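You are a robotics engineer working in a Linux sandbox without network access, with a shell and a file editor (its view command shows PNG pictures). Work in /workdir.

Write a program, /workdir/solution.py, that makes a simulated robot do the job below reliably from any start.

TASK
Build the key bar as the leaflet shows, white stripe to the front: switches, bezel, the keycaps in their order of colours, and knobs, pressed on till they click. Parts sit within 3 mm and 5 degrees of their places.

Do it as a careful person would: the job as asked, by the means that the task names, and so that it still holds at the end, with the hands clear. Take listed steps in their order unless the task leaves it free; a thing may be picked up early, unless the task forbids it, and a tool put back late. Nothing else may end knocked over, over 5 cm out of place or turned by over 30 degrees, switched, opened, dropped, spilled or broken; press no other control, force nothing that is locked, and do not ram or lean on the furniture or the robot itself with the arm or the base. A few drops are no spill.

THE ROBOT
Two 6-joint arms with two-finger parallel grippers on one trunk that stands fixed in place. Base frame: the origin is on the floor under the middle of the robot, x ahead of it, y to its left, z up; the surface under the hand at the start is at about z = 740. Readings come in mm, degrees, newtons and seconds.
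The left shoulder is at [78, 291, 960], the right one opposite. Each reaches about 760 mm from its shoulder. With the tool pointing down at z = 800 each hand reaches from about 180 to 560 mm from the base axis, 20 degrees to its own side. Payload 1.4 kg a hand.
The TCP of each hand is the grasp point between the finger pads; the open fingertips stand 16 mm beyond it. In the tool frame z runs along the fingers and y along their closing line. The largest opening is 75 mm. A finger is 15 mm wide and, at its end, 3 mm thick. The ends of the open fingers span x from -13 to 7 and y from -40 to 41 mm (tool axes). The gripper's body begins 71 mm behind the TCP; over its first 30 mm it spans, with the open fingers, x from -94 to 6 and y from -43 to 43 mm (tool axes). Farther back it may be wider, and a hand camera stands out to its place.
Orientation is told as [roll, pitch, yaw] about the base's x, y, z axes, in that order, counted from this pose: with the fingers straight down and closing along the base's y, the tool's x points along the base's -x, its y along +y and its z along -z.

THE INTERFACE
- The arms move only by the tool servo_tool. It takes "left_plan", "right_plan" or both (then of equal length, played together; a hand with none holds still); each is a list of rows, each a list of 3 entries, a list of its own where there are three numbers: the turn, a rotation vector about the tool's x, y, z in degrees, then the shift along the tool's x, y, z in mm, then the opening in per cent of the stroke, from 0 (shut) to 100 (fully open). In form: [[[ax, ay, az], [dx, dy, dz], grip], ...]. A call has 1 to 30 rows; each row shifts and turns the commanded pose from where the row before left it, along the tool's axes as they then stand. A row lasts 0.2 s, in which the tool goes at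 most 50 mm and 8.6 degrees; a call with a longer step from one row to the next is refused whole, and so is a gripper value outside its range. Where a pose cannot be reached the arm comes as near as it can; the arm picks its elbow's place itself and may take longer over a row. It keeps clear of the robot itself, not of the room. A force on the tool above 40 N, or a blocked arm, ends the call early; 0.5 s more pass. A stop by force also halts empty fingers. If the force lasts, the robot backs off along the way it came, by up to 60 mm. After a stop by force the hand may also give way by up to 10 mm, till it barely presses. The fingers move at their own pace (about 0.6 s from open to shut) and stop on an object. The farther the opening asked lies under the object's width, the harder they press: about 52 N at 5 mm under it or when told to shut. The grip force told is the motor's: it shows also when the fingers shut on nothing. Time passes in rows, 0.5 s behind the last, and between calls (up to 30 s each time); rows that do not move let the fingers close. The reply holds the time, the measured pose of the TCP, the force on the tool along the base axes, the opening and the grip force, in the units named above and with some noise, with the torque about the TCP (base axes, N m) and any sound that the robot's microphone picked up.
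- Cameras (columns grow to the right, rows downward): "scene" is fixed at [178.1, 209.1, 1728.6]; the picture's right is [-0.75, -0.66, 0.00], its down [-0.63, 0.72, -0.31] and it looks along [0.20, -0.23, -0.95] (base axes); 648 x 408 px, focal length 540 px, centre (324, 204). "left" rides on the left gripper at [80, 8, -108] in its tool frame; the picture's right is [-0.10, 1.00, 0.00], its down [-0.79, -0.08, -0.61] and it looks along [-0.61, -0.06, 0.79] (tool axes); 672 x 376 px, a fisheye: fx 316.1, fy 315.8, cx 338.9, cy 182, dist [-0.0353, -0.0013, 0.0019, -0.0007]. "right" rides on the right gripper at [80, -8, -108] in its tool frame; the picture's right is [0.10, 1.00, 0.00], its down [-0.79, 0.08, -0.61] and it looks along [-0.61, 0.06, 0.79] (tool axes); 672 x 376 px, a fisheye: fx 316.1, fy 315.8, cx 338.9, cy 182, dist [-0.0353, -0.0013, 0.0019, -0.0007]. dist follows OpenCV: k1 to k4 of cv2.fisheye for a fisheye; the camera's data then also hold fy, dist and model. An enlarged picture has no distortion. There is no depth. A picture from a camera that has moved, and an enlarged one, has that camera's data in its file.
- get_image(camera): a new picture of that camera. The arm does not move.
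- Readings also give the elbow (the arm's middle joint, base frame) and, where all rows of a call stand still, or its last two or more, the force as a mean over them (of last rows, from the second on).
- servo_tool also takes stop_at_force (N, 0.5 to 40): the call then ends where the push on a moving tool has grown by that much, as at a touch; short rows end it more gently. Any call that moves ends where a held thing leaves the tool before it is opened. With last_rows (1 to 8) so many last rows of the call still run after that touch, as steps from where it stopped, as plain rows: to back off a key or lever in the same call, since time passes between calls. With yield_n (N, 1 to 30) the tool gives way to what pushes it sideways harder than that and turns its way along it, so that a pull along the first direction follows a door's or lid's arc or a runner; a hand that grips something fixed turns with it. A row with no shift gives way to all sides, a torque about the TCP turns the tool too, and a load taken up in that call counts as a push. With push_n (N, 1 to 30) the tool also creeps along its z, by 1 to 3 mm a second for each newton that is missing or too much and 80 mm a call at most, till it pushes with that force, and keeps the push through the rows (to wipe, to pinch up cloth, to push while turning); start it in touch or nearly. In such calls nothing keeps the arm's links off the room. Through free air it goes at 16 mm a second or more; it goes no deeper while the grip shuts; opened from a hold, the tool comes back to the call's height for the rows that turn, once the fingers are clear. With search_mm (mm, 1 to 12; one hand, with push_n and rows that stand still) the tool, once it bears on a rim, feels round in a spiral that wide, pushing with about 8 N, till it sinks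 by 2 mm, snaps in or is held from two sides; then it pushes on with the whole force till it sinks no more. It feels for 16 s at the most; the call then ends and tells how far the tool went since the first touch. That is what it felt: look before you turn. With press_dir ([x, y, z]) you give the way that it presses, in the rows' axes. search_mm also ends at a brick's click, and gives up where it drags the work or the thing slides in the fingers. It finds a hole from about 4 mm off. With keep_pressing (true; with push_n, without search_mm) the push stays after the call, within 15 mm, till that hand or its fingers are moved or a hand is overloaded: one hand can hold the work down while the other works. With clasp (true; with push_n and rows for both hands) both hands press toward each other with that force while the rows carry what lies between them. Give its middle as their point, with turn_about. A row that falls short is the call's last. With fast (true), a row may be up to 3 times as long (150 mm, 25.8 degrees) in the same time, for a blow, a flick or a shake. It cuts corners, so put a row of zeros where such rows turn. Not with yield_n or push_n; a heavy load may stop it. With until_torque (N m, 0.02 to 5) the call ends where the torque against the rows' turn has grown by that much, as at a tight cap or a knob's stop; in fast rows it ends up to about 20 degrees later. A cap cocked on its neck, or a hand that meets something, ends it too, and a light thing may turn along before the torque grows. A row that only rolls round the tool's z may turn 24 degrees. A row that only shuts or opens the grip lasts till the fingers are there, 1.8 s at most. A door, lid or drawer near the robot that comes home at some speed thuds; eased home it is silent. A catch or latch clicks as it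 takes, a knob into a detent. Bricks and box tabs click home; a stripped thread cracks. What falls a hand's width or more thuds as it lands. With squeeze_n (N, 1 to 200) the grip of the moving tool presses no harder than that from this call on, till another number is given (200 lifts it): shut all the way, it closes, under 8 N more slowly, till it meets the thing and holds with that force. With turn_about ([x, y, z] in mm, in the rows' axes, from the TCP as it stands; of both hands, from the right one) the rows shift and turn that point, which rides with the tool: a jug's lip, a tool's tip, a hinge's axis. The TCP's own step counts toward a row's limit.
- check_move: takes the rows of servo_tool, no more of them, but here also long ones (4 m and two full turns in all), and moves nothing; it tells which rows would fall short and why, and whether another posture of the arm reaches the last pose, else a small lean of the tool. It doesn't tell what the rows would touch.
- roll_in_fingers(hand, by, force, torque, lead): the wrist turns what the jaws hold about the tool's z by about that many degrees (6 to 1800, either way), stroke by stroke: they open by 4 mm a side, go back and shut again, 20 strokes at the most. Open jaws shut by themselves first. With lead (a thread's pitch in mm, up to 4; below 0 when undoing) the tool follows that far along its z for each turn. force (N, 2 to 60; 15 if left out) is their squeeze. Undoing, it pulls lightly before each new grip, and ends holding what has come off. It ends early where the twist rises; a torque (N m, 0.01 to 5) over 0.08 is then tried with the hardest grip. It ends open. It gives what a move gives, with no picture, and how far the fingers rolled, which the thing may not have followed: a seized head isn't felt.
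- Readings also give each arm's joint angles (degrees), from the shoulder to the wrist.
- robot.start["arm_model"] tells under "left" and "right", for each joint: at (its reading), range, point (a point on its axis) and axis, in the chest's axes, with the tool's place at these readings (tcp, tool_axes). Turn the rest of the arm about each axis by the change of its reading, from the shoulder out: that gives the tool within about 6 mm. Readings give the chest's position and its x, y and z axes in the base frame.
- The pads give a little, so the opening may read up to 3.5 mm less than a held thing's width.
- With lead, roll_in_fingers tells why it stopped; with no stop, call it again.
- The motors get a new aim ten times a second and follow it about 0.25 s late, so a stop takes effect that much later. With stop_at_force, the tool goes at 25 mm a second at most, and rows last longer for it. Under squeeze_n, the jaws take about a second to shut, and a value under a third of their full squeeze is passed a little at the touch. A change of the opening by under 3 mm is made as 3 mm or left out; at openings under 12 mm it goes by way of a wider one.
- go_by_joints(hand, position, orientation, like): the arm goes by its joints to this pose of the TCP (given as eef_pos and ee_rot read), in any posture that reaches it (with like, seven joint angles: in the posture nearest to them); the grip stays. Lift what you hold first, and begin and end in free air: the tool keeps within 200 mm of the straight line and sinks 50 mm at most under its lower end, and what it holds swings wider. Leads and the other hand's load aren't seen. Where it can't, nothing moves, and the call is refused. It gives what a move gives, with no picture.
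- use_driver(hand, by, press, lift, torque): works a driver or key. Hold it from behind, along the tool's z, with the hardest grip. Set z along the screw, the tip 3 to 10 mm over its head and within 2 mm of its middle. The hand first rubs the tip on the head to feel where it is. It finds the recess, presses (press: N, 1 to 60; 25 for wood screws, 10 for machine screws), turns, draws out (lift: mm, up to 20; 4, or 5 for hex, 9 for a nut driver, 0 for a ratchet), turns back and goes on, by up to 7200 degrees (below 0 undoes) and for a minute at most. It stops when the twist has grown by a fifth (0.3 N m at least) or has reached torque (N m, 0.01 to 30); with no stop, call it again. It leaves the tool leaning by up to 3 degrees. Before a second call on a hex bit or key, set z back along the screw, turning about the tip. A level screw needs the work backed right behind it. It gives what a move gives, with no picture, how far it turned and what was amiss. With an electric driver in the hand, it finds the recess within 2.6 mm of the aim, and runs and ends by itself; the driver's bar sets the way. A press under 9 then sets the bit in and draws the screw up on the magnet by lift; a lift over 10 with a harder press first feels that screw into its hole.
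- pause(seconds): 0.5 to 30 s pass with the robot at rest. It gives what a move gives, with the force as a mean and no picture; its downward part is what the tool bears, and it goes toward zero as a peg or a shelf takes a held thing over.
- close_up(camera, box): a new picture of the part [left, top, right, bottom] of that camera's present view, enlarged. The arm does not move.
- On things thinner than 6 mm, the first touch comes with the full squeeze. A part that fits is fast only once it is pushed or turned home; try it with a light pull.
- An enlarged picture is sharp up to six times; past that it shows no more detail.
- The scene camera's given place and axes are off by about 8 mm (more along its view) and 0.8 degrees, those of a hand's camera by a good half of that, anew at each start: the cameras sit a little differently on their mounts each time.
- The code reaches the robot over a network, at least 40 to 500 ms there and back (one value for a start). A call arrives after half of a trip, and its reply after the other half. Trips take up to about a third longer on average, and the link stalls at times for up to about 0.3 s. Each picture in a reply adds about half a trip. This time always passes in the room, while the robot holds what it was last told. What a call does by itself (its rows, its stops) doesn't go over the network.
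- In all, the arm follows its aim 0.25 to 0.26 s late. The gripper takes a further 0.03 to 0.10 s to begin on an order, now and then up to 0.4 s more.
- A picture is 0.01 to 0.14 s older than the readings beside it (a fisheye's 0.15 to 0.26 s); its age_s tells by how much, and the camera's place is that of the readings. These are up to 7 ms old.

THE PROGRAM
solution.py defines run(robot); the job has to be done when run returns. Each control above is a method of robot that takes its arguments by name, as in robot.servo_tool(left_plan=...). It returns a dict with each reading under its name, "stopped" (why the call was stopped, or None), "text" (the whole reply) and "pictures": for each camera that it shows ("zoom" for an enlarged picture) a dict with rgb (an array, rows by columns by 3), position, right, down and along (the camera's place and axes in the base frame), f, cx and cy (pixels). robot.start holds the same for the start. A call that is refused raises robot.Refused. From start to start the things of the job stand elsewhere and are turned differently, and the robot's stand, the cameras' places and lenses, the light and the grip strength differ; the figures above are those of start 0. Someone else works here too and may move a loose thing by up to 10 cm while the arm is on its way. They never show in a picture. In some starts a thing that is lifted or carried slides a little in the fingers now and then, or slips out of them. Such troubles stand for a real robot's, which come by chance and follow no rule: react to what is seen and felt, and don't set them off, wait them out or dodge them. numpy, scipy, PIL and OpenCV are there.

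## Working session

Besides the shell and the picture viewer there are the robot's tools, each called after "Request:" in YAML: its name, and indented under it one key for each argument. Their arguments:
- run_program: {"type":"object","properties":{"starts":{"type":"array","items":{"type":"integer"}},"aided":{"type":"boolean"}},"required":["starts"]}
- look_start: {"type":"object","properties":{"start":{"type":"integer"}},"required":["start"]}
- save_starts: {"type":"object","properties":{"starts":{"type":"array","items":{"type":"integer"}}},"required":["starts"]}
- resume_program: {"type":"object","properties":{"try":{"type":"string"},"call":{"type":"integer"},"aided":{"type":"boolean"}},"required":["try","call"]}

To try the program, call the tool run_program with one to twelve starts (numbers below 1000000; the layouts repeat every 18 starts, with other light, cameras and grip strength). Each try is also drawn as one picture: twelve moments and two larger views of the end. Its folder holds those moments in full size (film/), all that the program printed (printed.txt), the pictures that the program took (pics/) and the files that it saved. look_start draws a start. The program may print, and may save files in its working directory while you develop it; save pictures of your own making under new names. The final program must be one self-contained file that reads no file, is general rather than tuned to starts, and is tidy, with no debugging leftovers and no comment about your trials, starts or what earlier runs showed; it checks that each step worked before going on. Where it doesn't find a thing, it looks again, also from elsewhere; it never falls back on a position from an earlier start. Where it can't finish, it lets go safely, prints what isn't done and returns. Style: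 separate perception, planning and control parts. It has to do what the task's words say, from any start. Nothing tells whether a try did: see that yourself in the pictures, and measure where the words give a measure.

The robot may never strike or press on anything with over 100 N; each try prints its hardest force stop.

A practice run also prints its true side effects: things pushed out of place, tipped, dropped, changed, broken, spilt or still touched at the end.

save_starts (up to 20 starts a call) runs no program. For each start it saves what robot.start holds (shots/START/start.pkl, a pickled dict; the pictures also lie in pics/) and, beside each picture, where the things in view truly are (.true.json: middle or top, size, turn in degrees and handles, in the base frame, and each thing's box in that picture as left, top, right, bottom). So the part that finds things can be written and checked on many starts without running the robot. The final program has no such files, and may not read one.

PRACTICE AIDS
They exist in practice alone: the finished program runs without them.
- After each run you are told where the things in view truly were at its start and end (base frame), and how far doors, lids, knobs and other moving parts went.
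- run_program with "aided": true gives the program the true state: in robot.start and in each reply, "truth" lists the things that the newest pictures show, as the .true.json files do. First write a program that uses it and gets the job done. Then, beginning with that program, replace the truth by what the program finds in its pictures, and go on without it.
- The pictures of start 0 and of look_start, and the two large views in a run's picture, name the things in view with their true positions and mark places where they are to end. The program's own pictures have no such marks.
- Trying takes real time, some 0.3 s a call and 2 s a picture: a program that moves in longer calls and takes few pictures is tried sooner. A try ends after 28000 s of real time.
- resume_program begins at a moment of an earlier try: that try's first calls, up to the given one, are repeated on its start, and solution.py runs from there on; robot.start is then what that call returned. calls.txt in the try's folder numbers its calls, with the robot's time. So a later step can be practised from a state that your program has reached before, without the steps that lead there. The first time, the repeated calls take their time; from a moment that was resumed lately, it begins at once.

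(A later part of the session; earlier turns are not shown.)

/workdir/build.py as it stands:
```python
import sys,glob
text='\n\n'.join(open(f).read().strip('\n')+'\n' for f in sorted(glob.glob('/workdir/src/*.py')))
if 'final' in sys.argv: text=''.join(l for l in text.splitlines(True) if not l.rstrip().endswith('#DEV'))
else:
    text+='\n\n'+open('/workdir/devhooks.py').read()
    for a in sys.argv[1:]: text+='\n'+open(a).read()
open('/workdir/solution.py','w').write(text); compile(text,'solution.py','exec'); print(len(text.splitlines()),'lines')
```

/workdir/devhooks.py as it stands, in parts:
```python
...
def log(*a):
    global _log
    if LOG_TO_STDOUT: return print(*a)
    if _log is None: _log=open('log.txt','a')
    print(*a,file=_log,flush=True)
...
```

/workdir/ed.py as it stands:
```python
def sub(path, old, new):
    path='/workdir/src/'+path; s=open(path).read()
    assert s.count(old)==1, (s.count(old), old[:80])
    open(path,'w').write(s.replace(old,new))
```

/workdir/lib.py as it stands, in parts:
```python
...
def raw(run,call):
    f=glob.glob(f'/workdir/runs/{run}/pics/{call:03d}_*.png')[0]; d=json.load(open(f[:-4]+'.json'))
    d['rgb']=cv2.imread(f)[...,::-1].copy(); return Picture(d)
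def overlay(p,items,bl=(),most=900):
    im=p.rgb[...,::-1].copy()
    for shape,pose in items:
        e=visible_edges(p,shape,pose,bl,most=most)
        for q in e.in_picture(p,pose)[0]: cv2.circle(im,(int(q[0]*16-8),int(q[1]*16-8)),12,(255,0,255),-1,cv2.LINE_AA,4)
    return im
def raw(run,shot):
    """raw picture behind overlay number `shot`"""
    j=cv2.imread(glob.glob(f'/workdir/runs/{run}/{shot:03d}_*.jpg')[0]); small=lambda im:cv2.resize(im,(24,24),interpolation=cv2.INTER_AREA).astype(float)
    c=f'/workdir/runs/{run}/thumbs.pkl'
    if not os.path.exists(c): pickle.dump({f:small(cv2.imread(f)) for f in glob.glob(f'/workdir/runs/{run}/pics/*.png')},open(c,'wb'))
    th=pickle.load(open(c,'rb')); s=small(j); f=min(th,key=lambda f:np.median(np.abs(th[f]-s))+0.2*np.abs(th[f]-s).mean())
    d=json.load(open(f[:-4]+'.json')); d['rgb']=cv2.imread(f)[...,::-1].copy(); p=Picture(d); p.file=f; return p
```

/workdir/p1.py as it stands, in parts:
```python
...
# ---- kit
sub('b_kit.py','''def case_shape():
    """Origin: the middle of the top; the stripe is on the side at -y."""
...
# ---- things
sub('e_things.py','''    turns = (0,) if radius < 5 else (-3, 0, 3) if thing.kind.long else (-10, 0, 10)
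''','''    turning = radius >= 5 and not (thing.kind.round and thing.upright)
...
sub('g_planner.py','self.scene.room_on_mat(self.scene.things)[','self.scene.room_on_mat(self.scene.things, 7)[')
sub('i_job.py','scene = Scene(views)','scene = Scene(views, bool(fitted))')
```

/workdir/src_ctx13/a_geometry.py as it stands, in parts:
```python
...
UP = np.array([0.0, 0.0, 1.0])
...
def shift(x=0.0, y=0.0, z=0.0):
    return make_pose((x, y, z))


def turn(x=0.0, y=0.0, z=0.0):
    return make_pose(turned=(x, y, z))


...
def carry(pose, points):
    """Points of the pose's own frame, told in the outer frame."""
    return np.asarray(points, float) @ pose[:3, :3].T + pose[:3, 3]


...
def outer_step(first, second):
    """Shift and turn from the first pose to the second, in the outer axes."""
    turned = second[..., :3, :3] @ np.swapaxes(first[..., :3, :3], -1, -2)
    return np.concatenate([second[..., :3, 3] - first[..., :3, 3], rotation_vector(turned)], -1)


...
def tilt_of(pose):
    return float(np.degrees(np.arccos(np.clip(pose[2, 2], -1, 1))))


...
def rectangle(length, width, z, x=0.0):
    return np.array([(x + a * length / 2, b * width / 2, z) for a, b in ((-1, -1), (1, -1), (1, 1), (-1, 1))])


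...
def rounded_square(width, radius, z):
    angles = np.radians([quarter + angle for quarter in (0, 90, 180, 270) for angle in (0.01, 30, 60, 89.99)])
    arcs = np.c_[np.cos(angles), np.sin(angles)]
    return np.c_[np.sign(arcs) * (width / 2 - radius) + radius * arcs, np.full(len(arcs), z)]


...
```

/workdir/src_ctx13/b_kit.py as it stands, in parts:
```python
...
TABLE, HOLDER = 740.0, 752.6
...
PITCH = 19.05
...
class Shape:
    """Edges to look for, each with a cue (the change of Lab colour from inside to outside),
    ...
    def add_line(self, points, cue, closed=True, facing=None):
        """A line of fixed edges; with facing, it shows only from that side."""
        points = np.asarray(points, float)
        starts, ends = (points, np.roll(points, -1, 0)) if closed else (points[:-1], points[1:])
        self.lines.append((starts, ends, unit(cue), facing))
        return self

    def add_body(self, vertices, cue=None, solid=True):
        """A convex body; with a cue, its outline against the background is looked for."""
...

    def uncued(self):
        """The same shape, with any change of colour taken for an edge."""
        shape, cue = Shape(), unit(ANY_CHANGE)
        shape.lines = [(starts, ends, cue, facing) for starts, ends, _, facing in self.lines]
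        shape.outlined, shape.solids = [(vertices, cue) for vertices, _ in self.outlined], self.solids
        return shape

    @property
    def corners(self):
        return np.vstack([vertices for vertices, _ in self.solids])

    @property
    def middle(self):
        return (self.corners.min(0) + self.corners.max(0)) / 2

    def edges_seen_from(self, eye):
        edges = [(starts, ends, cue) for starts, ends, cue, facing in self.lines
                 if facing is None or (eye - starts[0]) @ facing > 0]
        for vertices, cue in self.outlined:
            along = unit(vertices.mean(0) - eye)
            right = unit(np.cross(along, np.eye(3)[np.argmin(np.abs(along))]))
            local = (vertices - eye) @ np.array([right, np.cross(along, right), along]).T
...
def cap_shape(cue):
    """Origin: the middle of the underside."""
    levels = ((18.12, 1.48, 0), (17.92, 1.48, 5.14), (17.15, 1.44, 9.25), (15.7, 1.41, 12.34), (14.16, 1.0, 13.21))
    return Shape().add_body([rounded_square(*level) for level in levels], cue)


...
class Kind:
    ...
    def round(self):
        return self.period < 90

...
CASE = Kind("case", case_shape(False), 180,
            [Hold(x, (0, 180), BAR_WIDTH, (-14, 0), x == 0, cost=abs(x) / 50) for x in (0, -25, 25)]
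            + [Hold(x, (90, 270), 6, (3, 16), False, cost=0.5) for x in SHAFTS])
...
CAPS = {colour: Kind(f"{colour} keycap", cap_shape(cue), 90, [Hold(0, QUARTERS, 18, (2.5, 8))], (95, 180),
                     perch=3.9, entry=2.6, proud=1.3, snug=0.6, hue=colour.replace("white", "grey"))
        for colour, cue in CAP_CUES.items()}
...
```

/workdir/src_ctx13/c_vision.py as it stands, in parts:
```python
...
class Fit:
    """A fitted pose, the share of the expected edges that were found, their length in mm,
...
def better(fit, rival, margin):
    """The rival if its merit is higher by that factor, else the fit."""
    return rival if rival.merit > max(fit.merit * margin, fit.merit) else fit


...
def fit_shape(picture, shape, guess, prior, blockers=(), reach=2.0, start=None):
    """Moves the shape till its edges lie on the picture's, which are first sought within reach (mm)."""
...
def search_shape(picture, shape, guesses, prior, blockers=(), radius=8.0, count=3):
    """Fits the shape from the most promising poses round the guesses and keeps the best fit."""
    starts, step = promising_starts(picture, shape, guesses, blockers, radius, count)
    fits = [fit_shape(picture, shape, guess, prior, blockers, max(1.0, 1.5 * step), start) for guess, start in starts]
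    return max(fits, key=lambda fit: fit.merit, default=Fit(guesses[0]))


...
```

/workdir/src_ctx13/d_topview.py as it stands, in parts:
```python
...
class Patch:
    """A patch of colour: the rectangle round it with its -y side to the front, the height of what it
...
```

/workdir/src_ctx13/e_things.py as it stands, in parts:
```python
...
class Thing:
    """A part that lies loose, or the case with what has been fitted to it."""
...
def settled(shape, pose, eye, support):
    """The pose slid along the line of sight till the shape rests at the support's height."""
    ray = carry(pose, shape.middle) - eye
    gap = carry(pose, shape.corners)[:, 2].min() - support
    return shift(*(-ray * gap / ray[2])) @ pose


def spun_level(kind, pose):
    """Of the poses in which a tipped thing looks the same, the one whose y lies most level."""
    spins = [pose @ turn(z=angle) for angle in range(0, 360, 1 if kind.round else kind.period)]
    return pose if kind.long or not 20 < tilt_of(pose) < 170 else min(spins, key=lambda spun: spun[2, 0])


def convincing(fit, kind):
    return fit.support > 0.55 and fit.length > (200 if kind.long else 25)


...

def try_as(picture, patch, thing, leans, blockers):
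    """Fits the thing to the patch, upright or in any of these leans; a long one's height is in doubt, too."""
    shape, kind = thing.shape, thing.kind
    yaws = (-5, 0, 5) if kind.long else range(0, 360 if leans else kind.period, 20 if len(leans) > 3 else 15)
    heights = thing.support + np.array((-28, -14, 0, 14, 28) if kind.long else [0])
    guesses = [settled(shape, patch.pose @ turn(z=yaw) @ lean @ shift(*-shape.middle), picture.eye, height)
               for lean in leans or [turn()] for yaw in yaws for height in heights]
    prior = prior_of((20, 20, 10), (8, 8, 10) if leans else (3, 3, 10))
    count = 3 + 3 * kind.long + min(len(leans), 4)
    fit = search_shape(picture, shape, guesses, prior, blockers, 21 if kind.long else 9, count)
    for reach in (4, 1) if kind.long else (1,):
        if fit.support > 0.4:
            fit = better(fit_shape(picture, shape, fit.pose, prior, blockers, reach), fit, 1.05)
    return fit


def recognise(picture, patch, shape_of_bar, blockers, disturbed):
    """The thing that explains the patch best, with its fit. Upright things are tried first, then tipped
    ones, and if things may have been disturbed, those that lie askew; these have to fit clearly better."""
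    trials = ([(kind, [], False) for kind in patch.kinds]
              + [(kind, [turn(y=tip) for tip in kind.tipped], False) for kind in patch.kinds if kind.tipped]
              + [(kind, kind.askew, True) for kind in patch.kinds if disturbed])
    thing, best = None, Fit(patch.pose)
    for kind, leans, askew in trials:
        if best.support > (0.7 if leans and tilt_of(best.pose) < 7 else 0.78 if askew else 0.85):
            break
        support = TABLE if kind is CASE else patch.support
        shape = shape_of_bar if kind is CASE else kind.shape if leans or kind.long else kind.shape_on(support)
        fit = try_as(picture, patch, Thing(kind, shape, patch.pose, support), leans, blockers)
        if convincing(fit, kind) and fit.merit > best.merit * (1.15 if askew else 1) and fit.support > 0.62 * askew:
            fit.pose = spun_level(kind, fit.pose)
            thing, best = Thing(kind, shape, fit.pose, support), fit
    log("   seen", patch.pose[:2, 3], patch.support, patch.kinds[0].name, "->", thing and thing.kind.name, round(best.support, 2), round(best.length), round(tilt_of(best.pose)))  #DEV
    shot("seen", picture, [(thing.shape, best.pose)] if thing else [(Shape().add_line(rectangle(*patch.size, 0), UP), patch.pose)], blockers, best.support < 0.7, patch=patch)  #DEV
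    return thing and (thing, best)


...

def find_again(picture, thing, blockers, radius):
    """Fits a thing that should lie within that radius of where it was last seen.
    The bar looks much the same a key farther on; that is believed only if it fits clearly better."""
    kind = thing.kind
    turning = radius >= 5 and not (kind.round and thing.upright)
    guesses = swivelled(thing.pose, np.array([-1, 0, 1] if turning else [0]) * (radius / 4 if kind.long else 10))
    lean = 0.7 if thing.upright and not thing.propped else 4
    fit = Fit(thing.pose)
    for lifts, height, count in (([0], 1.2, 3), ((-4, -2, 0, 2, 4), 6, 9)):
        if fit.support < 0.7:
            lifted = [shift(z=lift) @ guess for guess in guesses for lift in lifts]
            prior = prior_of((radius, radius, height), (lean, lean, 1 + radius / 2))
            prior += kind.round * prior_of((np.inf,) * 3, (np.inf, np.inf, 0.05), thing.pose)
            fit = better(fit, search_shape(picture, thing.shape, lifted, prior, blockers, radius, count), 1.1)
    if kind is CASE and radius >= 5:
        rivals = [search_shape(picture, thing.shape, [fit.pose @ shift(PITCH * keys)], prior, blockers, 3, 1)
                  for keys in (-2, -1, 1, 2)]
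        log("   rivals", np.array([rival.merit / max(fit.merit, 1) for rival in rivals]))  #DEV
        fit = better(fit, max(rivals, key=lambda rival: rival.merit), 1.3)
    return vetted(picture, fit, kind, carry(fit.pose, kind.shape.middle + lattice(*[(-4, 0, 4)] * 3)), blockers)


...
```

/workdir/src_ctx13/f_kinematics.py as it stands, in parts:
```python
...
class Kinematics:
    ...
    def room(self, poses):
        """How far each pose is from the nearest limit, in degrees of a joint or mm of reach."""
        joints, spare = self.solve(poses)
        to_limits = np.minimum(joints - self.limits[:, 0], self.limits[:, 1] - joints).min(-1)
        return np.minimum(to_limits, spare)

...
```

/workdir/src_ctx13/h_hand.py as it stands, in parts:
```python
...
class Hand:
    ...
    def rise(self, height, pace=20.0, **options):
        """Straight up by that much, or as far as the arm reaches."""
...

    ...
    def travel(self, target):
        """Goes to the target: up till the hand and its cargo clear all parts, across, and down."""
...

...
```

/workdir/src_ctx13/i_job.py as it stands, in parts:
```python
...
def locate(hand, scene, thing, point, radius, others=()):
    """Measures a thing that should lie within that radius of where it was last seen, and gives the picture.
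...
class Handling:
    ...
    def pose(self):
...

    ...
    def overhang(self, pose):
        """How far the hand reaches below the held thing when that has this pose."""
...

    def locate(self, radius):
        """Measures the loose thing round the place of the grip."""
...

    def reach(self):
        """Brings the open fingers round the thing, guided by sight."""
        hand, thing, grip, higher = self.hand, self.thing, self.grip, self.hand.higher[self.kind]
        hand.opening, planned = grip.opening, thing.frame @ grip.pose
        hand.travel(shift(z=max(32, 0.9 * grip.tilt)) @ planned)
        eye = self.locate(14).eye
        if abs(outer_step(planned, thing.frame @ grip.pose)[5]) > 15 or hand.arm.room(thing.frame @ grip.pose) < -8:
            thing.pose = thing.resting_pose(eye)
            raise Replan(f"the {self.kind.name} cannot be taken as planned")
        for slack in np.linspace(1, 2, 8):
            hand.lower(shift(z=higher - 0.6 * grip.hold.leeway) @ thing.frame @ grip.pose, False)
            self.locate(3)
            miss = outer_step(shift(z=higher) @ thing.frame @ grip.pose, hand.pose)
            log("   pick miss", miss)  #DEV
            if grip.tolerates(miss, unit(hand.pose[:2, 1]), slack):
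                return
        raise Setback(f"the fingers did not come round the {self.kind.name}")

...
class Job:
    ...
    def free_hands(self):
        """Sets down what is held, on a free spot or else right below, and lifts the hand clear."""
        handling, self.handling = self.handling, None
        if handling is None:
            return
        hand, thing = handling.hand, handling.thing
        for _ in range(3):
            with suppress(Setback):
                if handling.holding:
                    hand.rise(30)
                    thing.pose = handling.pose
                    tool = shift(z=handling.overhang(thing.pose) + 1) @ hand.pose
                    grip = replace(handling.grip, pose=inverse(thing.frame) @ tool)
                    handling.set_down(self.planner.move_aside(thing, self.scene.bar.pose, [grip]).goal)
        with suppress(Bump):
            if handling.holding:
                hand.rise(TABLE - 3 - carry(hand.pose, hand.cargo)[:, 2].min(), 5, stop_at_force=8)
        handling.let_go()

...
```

```bash
cd /workdir && cat > /tmp/e.py <<'E'
from ed import sub
sub('b_kit.py','''    """Origin: the middle of the underside."""
    levels = ((18.12, 1.48, 0), (17.92, 1.48, 5.14), (17.15, 1.44, 9.25), (15.7, 1.41, 12.34), (14.16, 1.0, 13.21))
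    return Shape().add_body([rounded_square(*level) for level in levels], cue)
''','''    """Origin: the middle of the underside, where the hole for the switch's stem is."""
    levels = ((18.12, 1.48, 0), (17.92, 1.48, 5.14), (17.15, 1.44, 9.25), (15.7, 1.41, 12.34), (14.16, 1.0, 13.21))
    shape = Shape().add_body([rounded_square(*level) for level in levels], cue)
    return shape.add_line(rectangle(4.2, 4.2, 0)[::-1], (1, 0, 0), facing=-UP)
''')
sub('b_kit.py','''    @property
    def askew(self):''','''    @property
    def attitudes(self):
        """The turns by which it can lie tipped on level ground."""
        return [turn(y=tip) for tip in self.tipped]

    @property
    def askew(self):''')
sub('e_things.py','''def try_as(picture, patch, thing, leans, blockers):
    """Fits the thing to the patch, upright or in any of these leans; a long one's height is in doubt, too."""''',
'''def try_as(picture, spot, thing, leans, blockers):
    """Fits the thing round that pose, upright or in any of these leans; a long one's height is in doubt, too."""''')
sub('e_things.py','''settled(shape, patch.pose @ turn(z=yaw)''','''settled(shape, spot @ turn(z=yaw)''')
sub('e_things.py','''            fit = better(fit_shape(picture, shape, fit.pose, prior, blockers, reach), fit, 1.05)
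    return fit
''','''            fit = better(fit_shape(picture, shape, fit.pose, prior, blockers, reach), fit, 1.05)
    return replace(fit, pose=spun_level(kind, fit.pose))
''')
sub('e_things.py','''    """The thing that explains the patch best, with its fit. Upright things are tried first, then tipped
    ones, and if things may have been disturbed, those that lie askew; these have to fit clearly better."""
    trials = ([(kind, [], False) for kind in patch.kinds]
              + [(kind, [turn(y=tip) for tip in kind.tipped], False) for kind in patch.kinds if kind.tipped]
              + [(kind, kind.askew, True) for kind in patch.kinds if disturbed])
    thing, best = None, Fit(patch.pose)
    for kind, leans, askew in trials:
        if best.support > (0.7 if leans and tilt_of(best.pose) < 7 else 0.78 if askew else 0.85):
            break
''','''    """The thing that explains the patch best, with its fit. Upright things are tried first, then tipped
    ones, and if things may have been disturbed, those that lie askew; these have to fit clearly better.
    From afar, a tipped keycap's outline can pass for an upright one's."""
    trials = ([(kind, [], False) for kind in patch.kinds]
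              + [(kind, kind.attitudes, False) for kind in patch.kinds if kind.tipped]
              + [(kind, kind.askew, True) for kind in patch.kinds if disturbed])
    thing, best = None, Fit(patch.pose)
    for kind, leans, askew in trials:
        settled_already = best.support > (0.7 if leans and tilt_of(best.pose) < 7 else 0.78 if askew else 0.85)
        if settled_already and not (disturbed and leans and not askew and kind is thing.kind and kind.hue):
            continue
''')
sub('e_things.py','''        fit = try_as(picture, patch, Thing(kind, shape, patch.pose, support), leans, blockers)
        if convincing(fit, kind) and fit.merit > best.merit * (1.15 if askew else 1) and fit.support > 0.62 * askew:
            fit.pose = spun_level(kind, fit.pose)
''','''        fit = try_as(picture, patch.pose, Thing(kind, shape, patch.pose, support), leans, blockers)
        margin = 1.15 if askew else 1.08 if settled_already else 1
        if convincing(fit, kind) and fit.merit > best.merit * margin and fit.support > 0.62 * askew:
''')
sub('e_things.py','''def find_again(picture, thing, blockers, radius):
    """Fits a thing that should lie within that radius of where it was last seen.
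    The bar looks much the same a key farther on; that is believed only if it fits clearly better."""
''','''def rivals_of(picture, thing, fit, prior, blockers):
    """Fits that could be mistaken for this one: the bar a key farther on, a small part in another attitude."""
    kind = thing.kind
    if kind is CASE:
        return [search_shape(picture, thing.shape, [fit.pose @ shift(PITCH * keys)], prior, blockers, 3, 1)
                for keys in (-2, -1, 1, 2)]
    if kind.long or thing.shape is not kind.shape or not 0.4 < fit.support < 0.9:
        return []
    spot = shift(*carry(fit.pose, kind.shape.middle))
    fits = [try_as(picture, spot, thing, leans, blockers) for leans in ([], kind.attitudes)]
    log("   attitudes", round(fit.support, 2), round(fit.merit), round(tilt_of(fit.pose)), [(round(f.support, 2), round(f.merit), round(tilt_of(f.pose))) for f in fits])  #DEV
    return [rival for rival in fits if rival.support > max(fit.support + 0.1, 0.75)]


def find_again(picture, thing, blockers, radius):
    """Fits a thing that should lie within that radius of where it was last seen.
    After a long absence, a rival fit is believed if it is clearly better."""
''')
sub('e_things.py','''    if kind is CASE and radius >= 5:
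        rivals = [search_shape(picture, thing.shape, [fit.pose @ shift(PITCH * keys)], prior, blockers, 3, 1)
                  for keys in (-2, -1, 1, 2)]
        log("   rivals", np.array([rival.merit / max(fit.merit, 1) for rival in rivals]))  #DEV
        fit = better(fit, max(rivals, key=lambda rival: rival.merit), 1.3)
''','''    if radius >= 5:
        rivals = rivals_of(picture, thing, fit, prior, blockers)
        if rivals: log("   rivals", np.array([rival.merit / max(fit.merit, 1) for rival in rivals]))  #DEV
        fit = better(fit, max(rivals, key=lambda rival: rival.merit, default=fit), 1.3 if kind.long else 1.15)
''')
sub('i_job.py','''        hand.opening, planned = grip.opening, thing.frame @ grip.pose
        hand.travel(shift(z=max(32, 0.9 * grip.tilt)) @ planned)
        eye = self.locate(14).eye
        if abs(outer_step(planned, thing.frame @ grip.pose)[5]) > 15 or hand.arm.room(thing.frame @ grip.pose) < -8:
''','''        hand.opening, planned, axis = grip.opening, thing.frame @ grip.pose, thing.pose[:3, 2]
        hand.travel(shift(z=max(32, 0.9 * grip.tilt)) @ planned)
        eye = self.locate(14).eye
        turned = abs(outer_step(planned, thing.frame @ grip.pose)[5]) > 15 or axis @ thing.pose[:3, 2] < 0.85
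        if turned or hand.arm.room(thing.frame @ grip.pose) < -8:
''')
sub('i_job.py','''        for _ in range(3):
            with suppress(Setback):
                if handling.holding:
                    hand.rise(30)
                    thing.pose = handling.pose
                    tool = shift(z=handling.overhang(thing.pose) + 1) @ hand.pose
''','''        for spare in (1, 4, 8):
            with suppress(Setback):
                if handling.holding:
                    hand.rise(30)
                    thing.pose = handling.pose
                    tool = shift(z=handling.overhang(thing.pose) + spare) @ hand.pose
''')
sub('i_job.py','''            if handling.holding:
                hand.rise(TABLE - 3''','''            if handling.holding:
                self.in_doubt = True
                hand.rise(TABLE - 3''')
E
PYTHONPATH=. python3 /tmp/e.py && cat > t66.py <<'E'
from lib import *
import devhooks
LOG_TO_STDOUT=True; SHOTS=False
R='054_start94'
ims=[]
for n,guessxy in ((222,None),(228,None),(329,None),(341,None),(256,None),(366,None)):
    p=raw(R,n)
    # spot: ray through the middle of the yellow blob
    lab=cv2.cvtColor(p.rgb,cv2.COLOR_RGB2Lab).astype(float); m=(lab[...,2]>128+32)&(abs(lab[...,1]-128)<14)
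    ys,xs=np.nonzero(m); px=np.array([np.median(xs),np.median(ys)])
    d=p.pose[:3,:3]@np.r_[(px-p.centre)/p.focal,1]; pt=p.eye+d*(747-p.eye[2])/d[2]
    k=CAPS['yellow']
    patch=Patch(shift(*pt),np.array([20,20.]),TABLE,[k])
    t=time.time(); r=recognise(p,patch,None,[],True); print(n,round(time.time()-t,2))
    ims.append(overlay(p,[(r[0].shape,r[1].pose)]))
    if n in (256,366):
        up=try_as(p,patch.pose,Thing(k,k.shape,patch.pose,TABLE),[],[]); th=Thing(k,k.shape,up.pose,TABLE)
        t=time.time(); f=find_again(p,th,[],14); print('again',f.support,tilt_of(f.pose),round(time.time()-t,2))
cv2.imwrite('view/m.png',np.vstack([np.hstack([cv2.resize(i[170:500,170:500],(500,500)) for i in ims[a:a+3]]) for a in (0,3)]))
E
python3 t66.py
```

```text
222 0.44
228 0.43
329 0.43
341 0.43
256 0.5
again 0.9743589743589743 94.18491366821426 0.54
366 0.5
again 1.0 178.46883432701506 0.54
```

View /workdir/view/m.png

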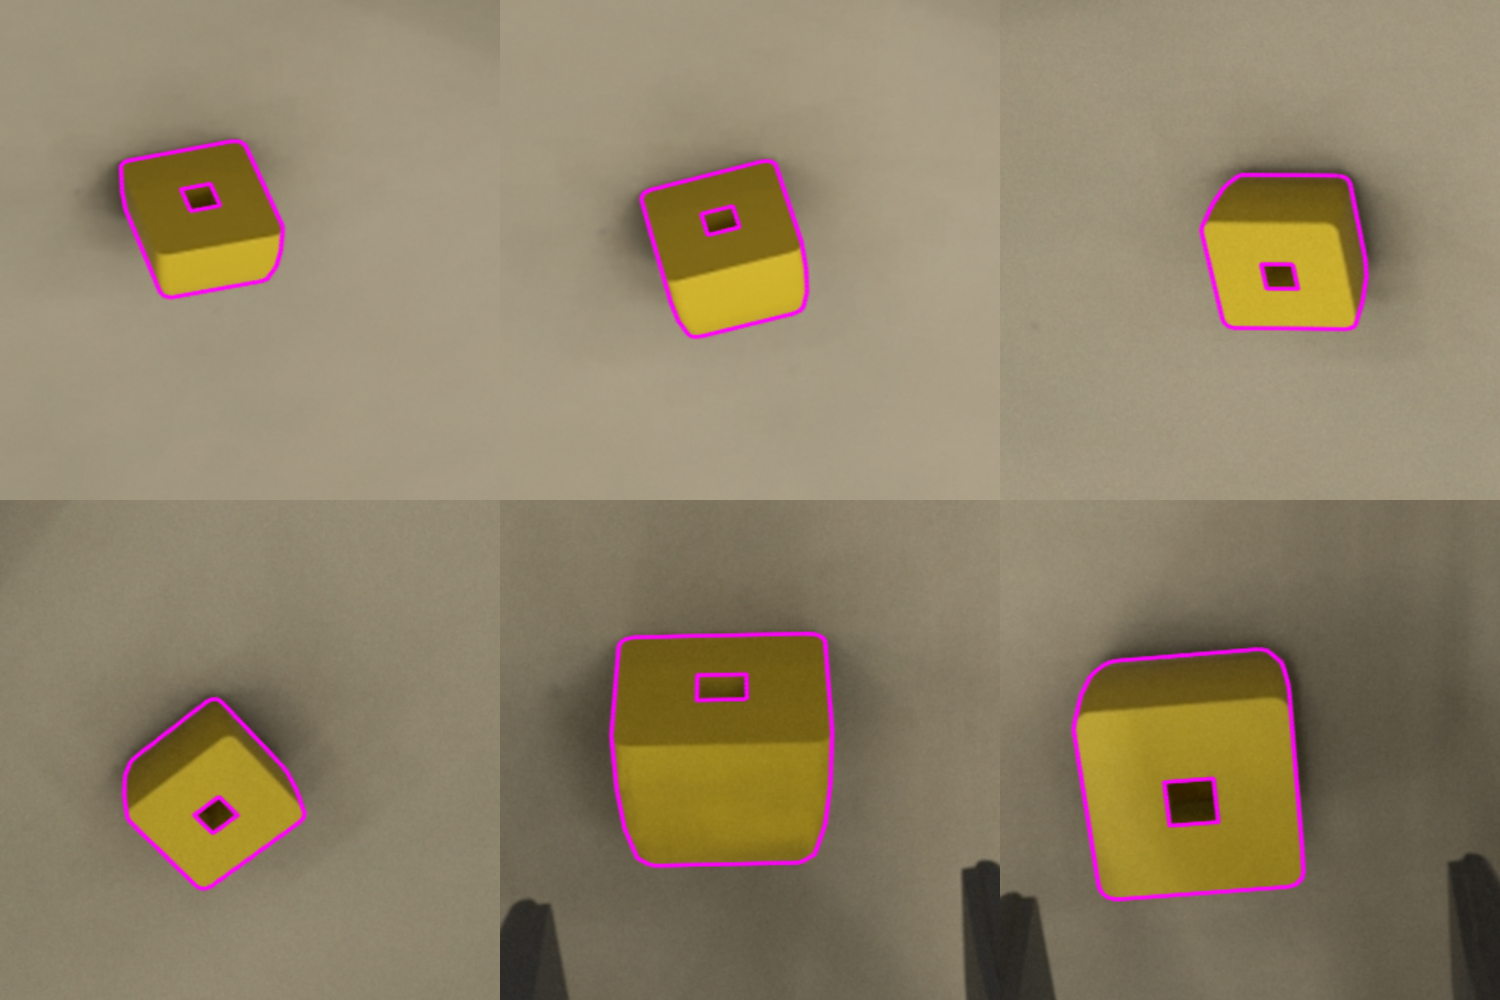

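```bash
cd /workdir && rm -f log.txt && cat > /tmp/e.py <<'E'
from ed import sub
sub('e_things.py','''        settled_already = best.support > (0.7 if leans and tilt_of(best.pose) < 7 else 0.78 if askew else 0.85)
        if settled_already and not (disturbed and leans and not askew and kind is thing.kind and kind.hue):
            continue
''','''        if best.support > (0.7 if leans and tilt_of(best.pose) < 7 else 0.78 if askew else 0.85):
            break
''')
sub('e_things.py','''        margin = 1.15 if askew else 1.08 if settled_already else 1
        if convincing(fit, kind) and fit.merit > best.merit * margin and fit.support > 0.62 * askew:
            thing, best = Thing(kind, shape, fit.pose, support), fit
''','''        if convincing(fit, kind) and fit.merit > best.merit * (1.15 if askew else 1) and fit.support > 0.62 * askew:
            thing, best = Thing(kind, shape, fit.pose, support), fit
    if disturbed and thing and thing.upright and thing.kind in CAPS.values():
        best = better(best, try_as(picture, patch.pose, thing, thing.kind.attitudes, blockers), 1.08)
        thing.pose = best.pose
''')
E
PYTHONPATH=. python3 /tmp/e.py && python3 t66.py && rm -f log.txt && python3 build.py && grep -n 'left the tool' runs/054_start94/calls.txt | cut -c1-200; head -3 runs/054_start94/calls.txt | cut -c1-200; grep -n ' 49[0-9]\.\| 50[0-9]\.' runs/054_start94/calls.txt | cut -c1-140
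```

```text
222 0.46
228 0.47
329 0.45
341 0.45
256 0.52
again 0.9743589743589743 94.18491366821426 0.59
366 0.54
again 1.0 178.46883432701506 0.55
2563 lines
1 0.3 s close_up
2 1.3 s close_up
3 4.8 s servo_tool
318:318 496.7 s servo_tool
319:319 497.1 s close_up
320:320 500.4 s servo_tool
321:321 500.8 s close_up
322:322 502.5 s servo_tool
323:323 504.0 s servo_tool
324:324 504.4 s close_up
```

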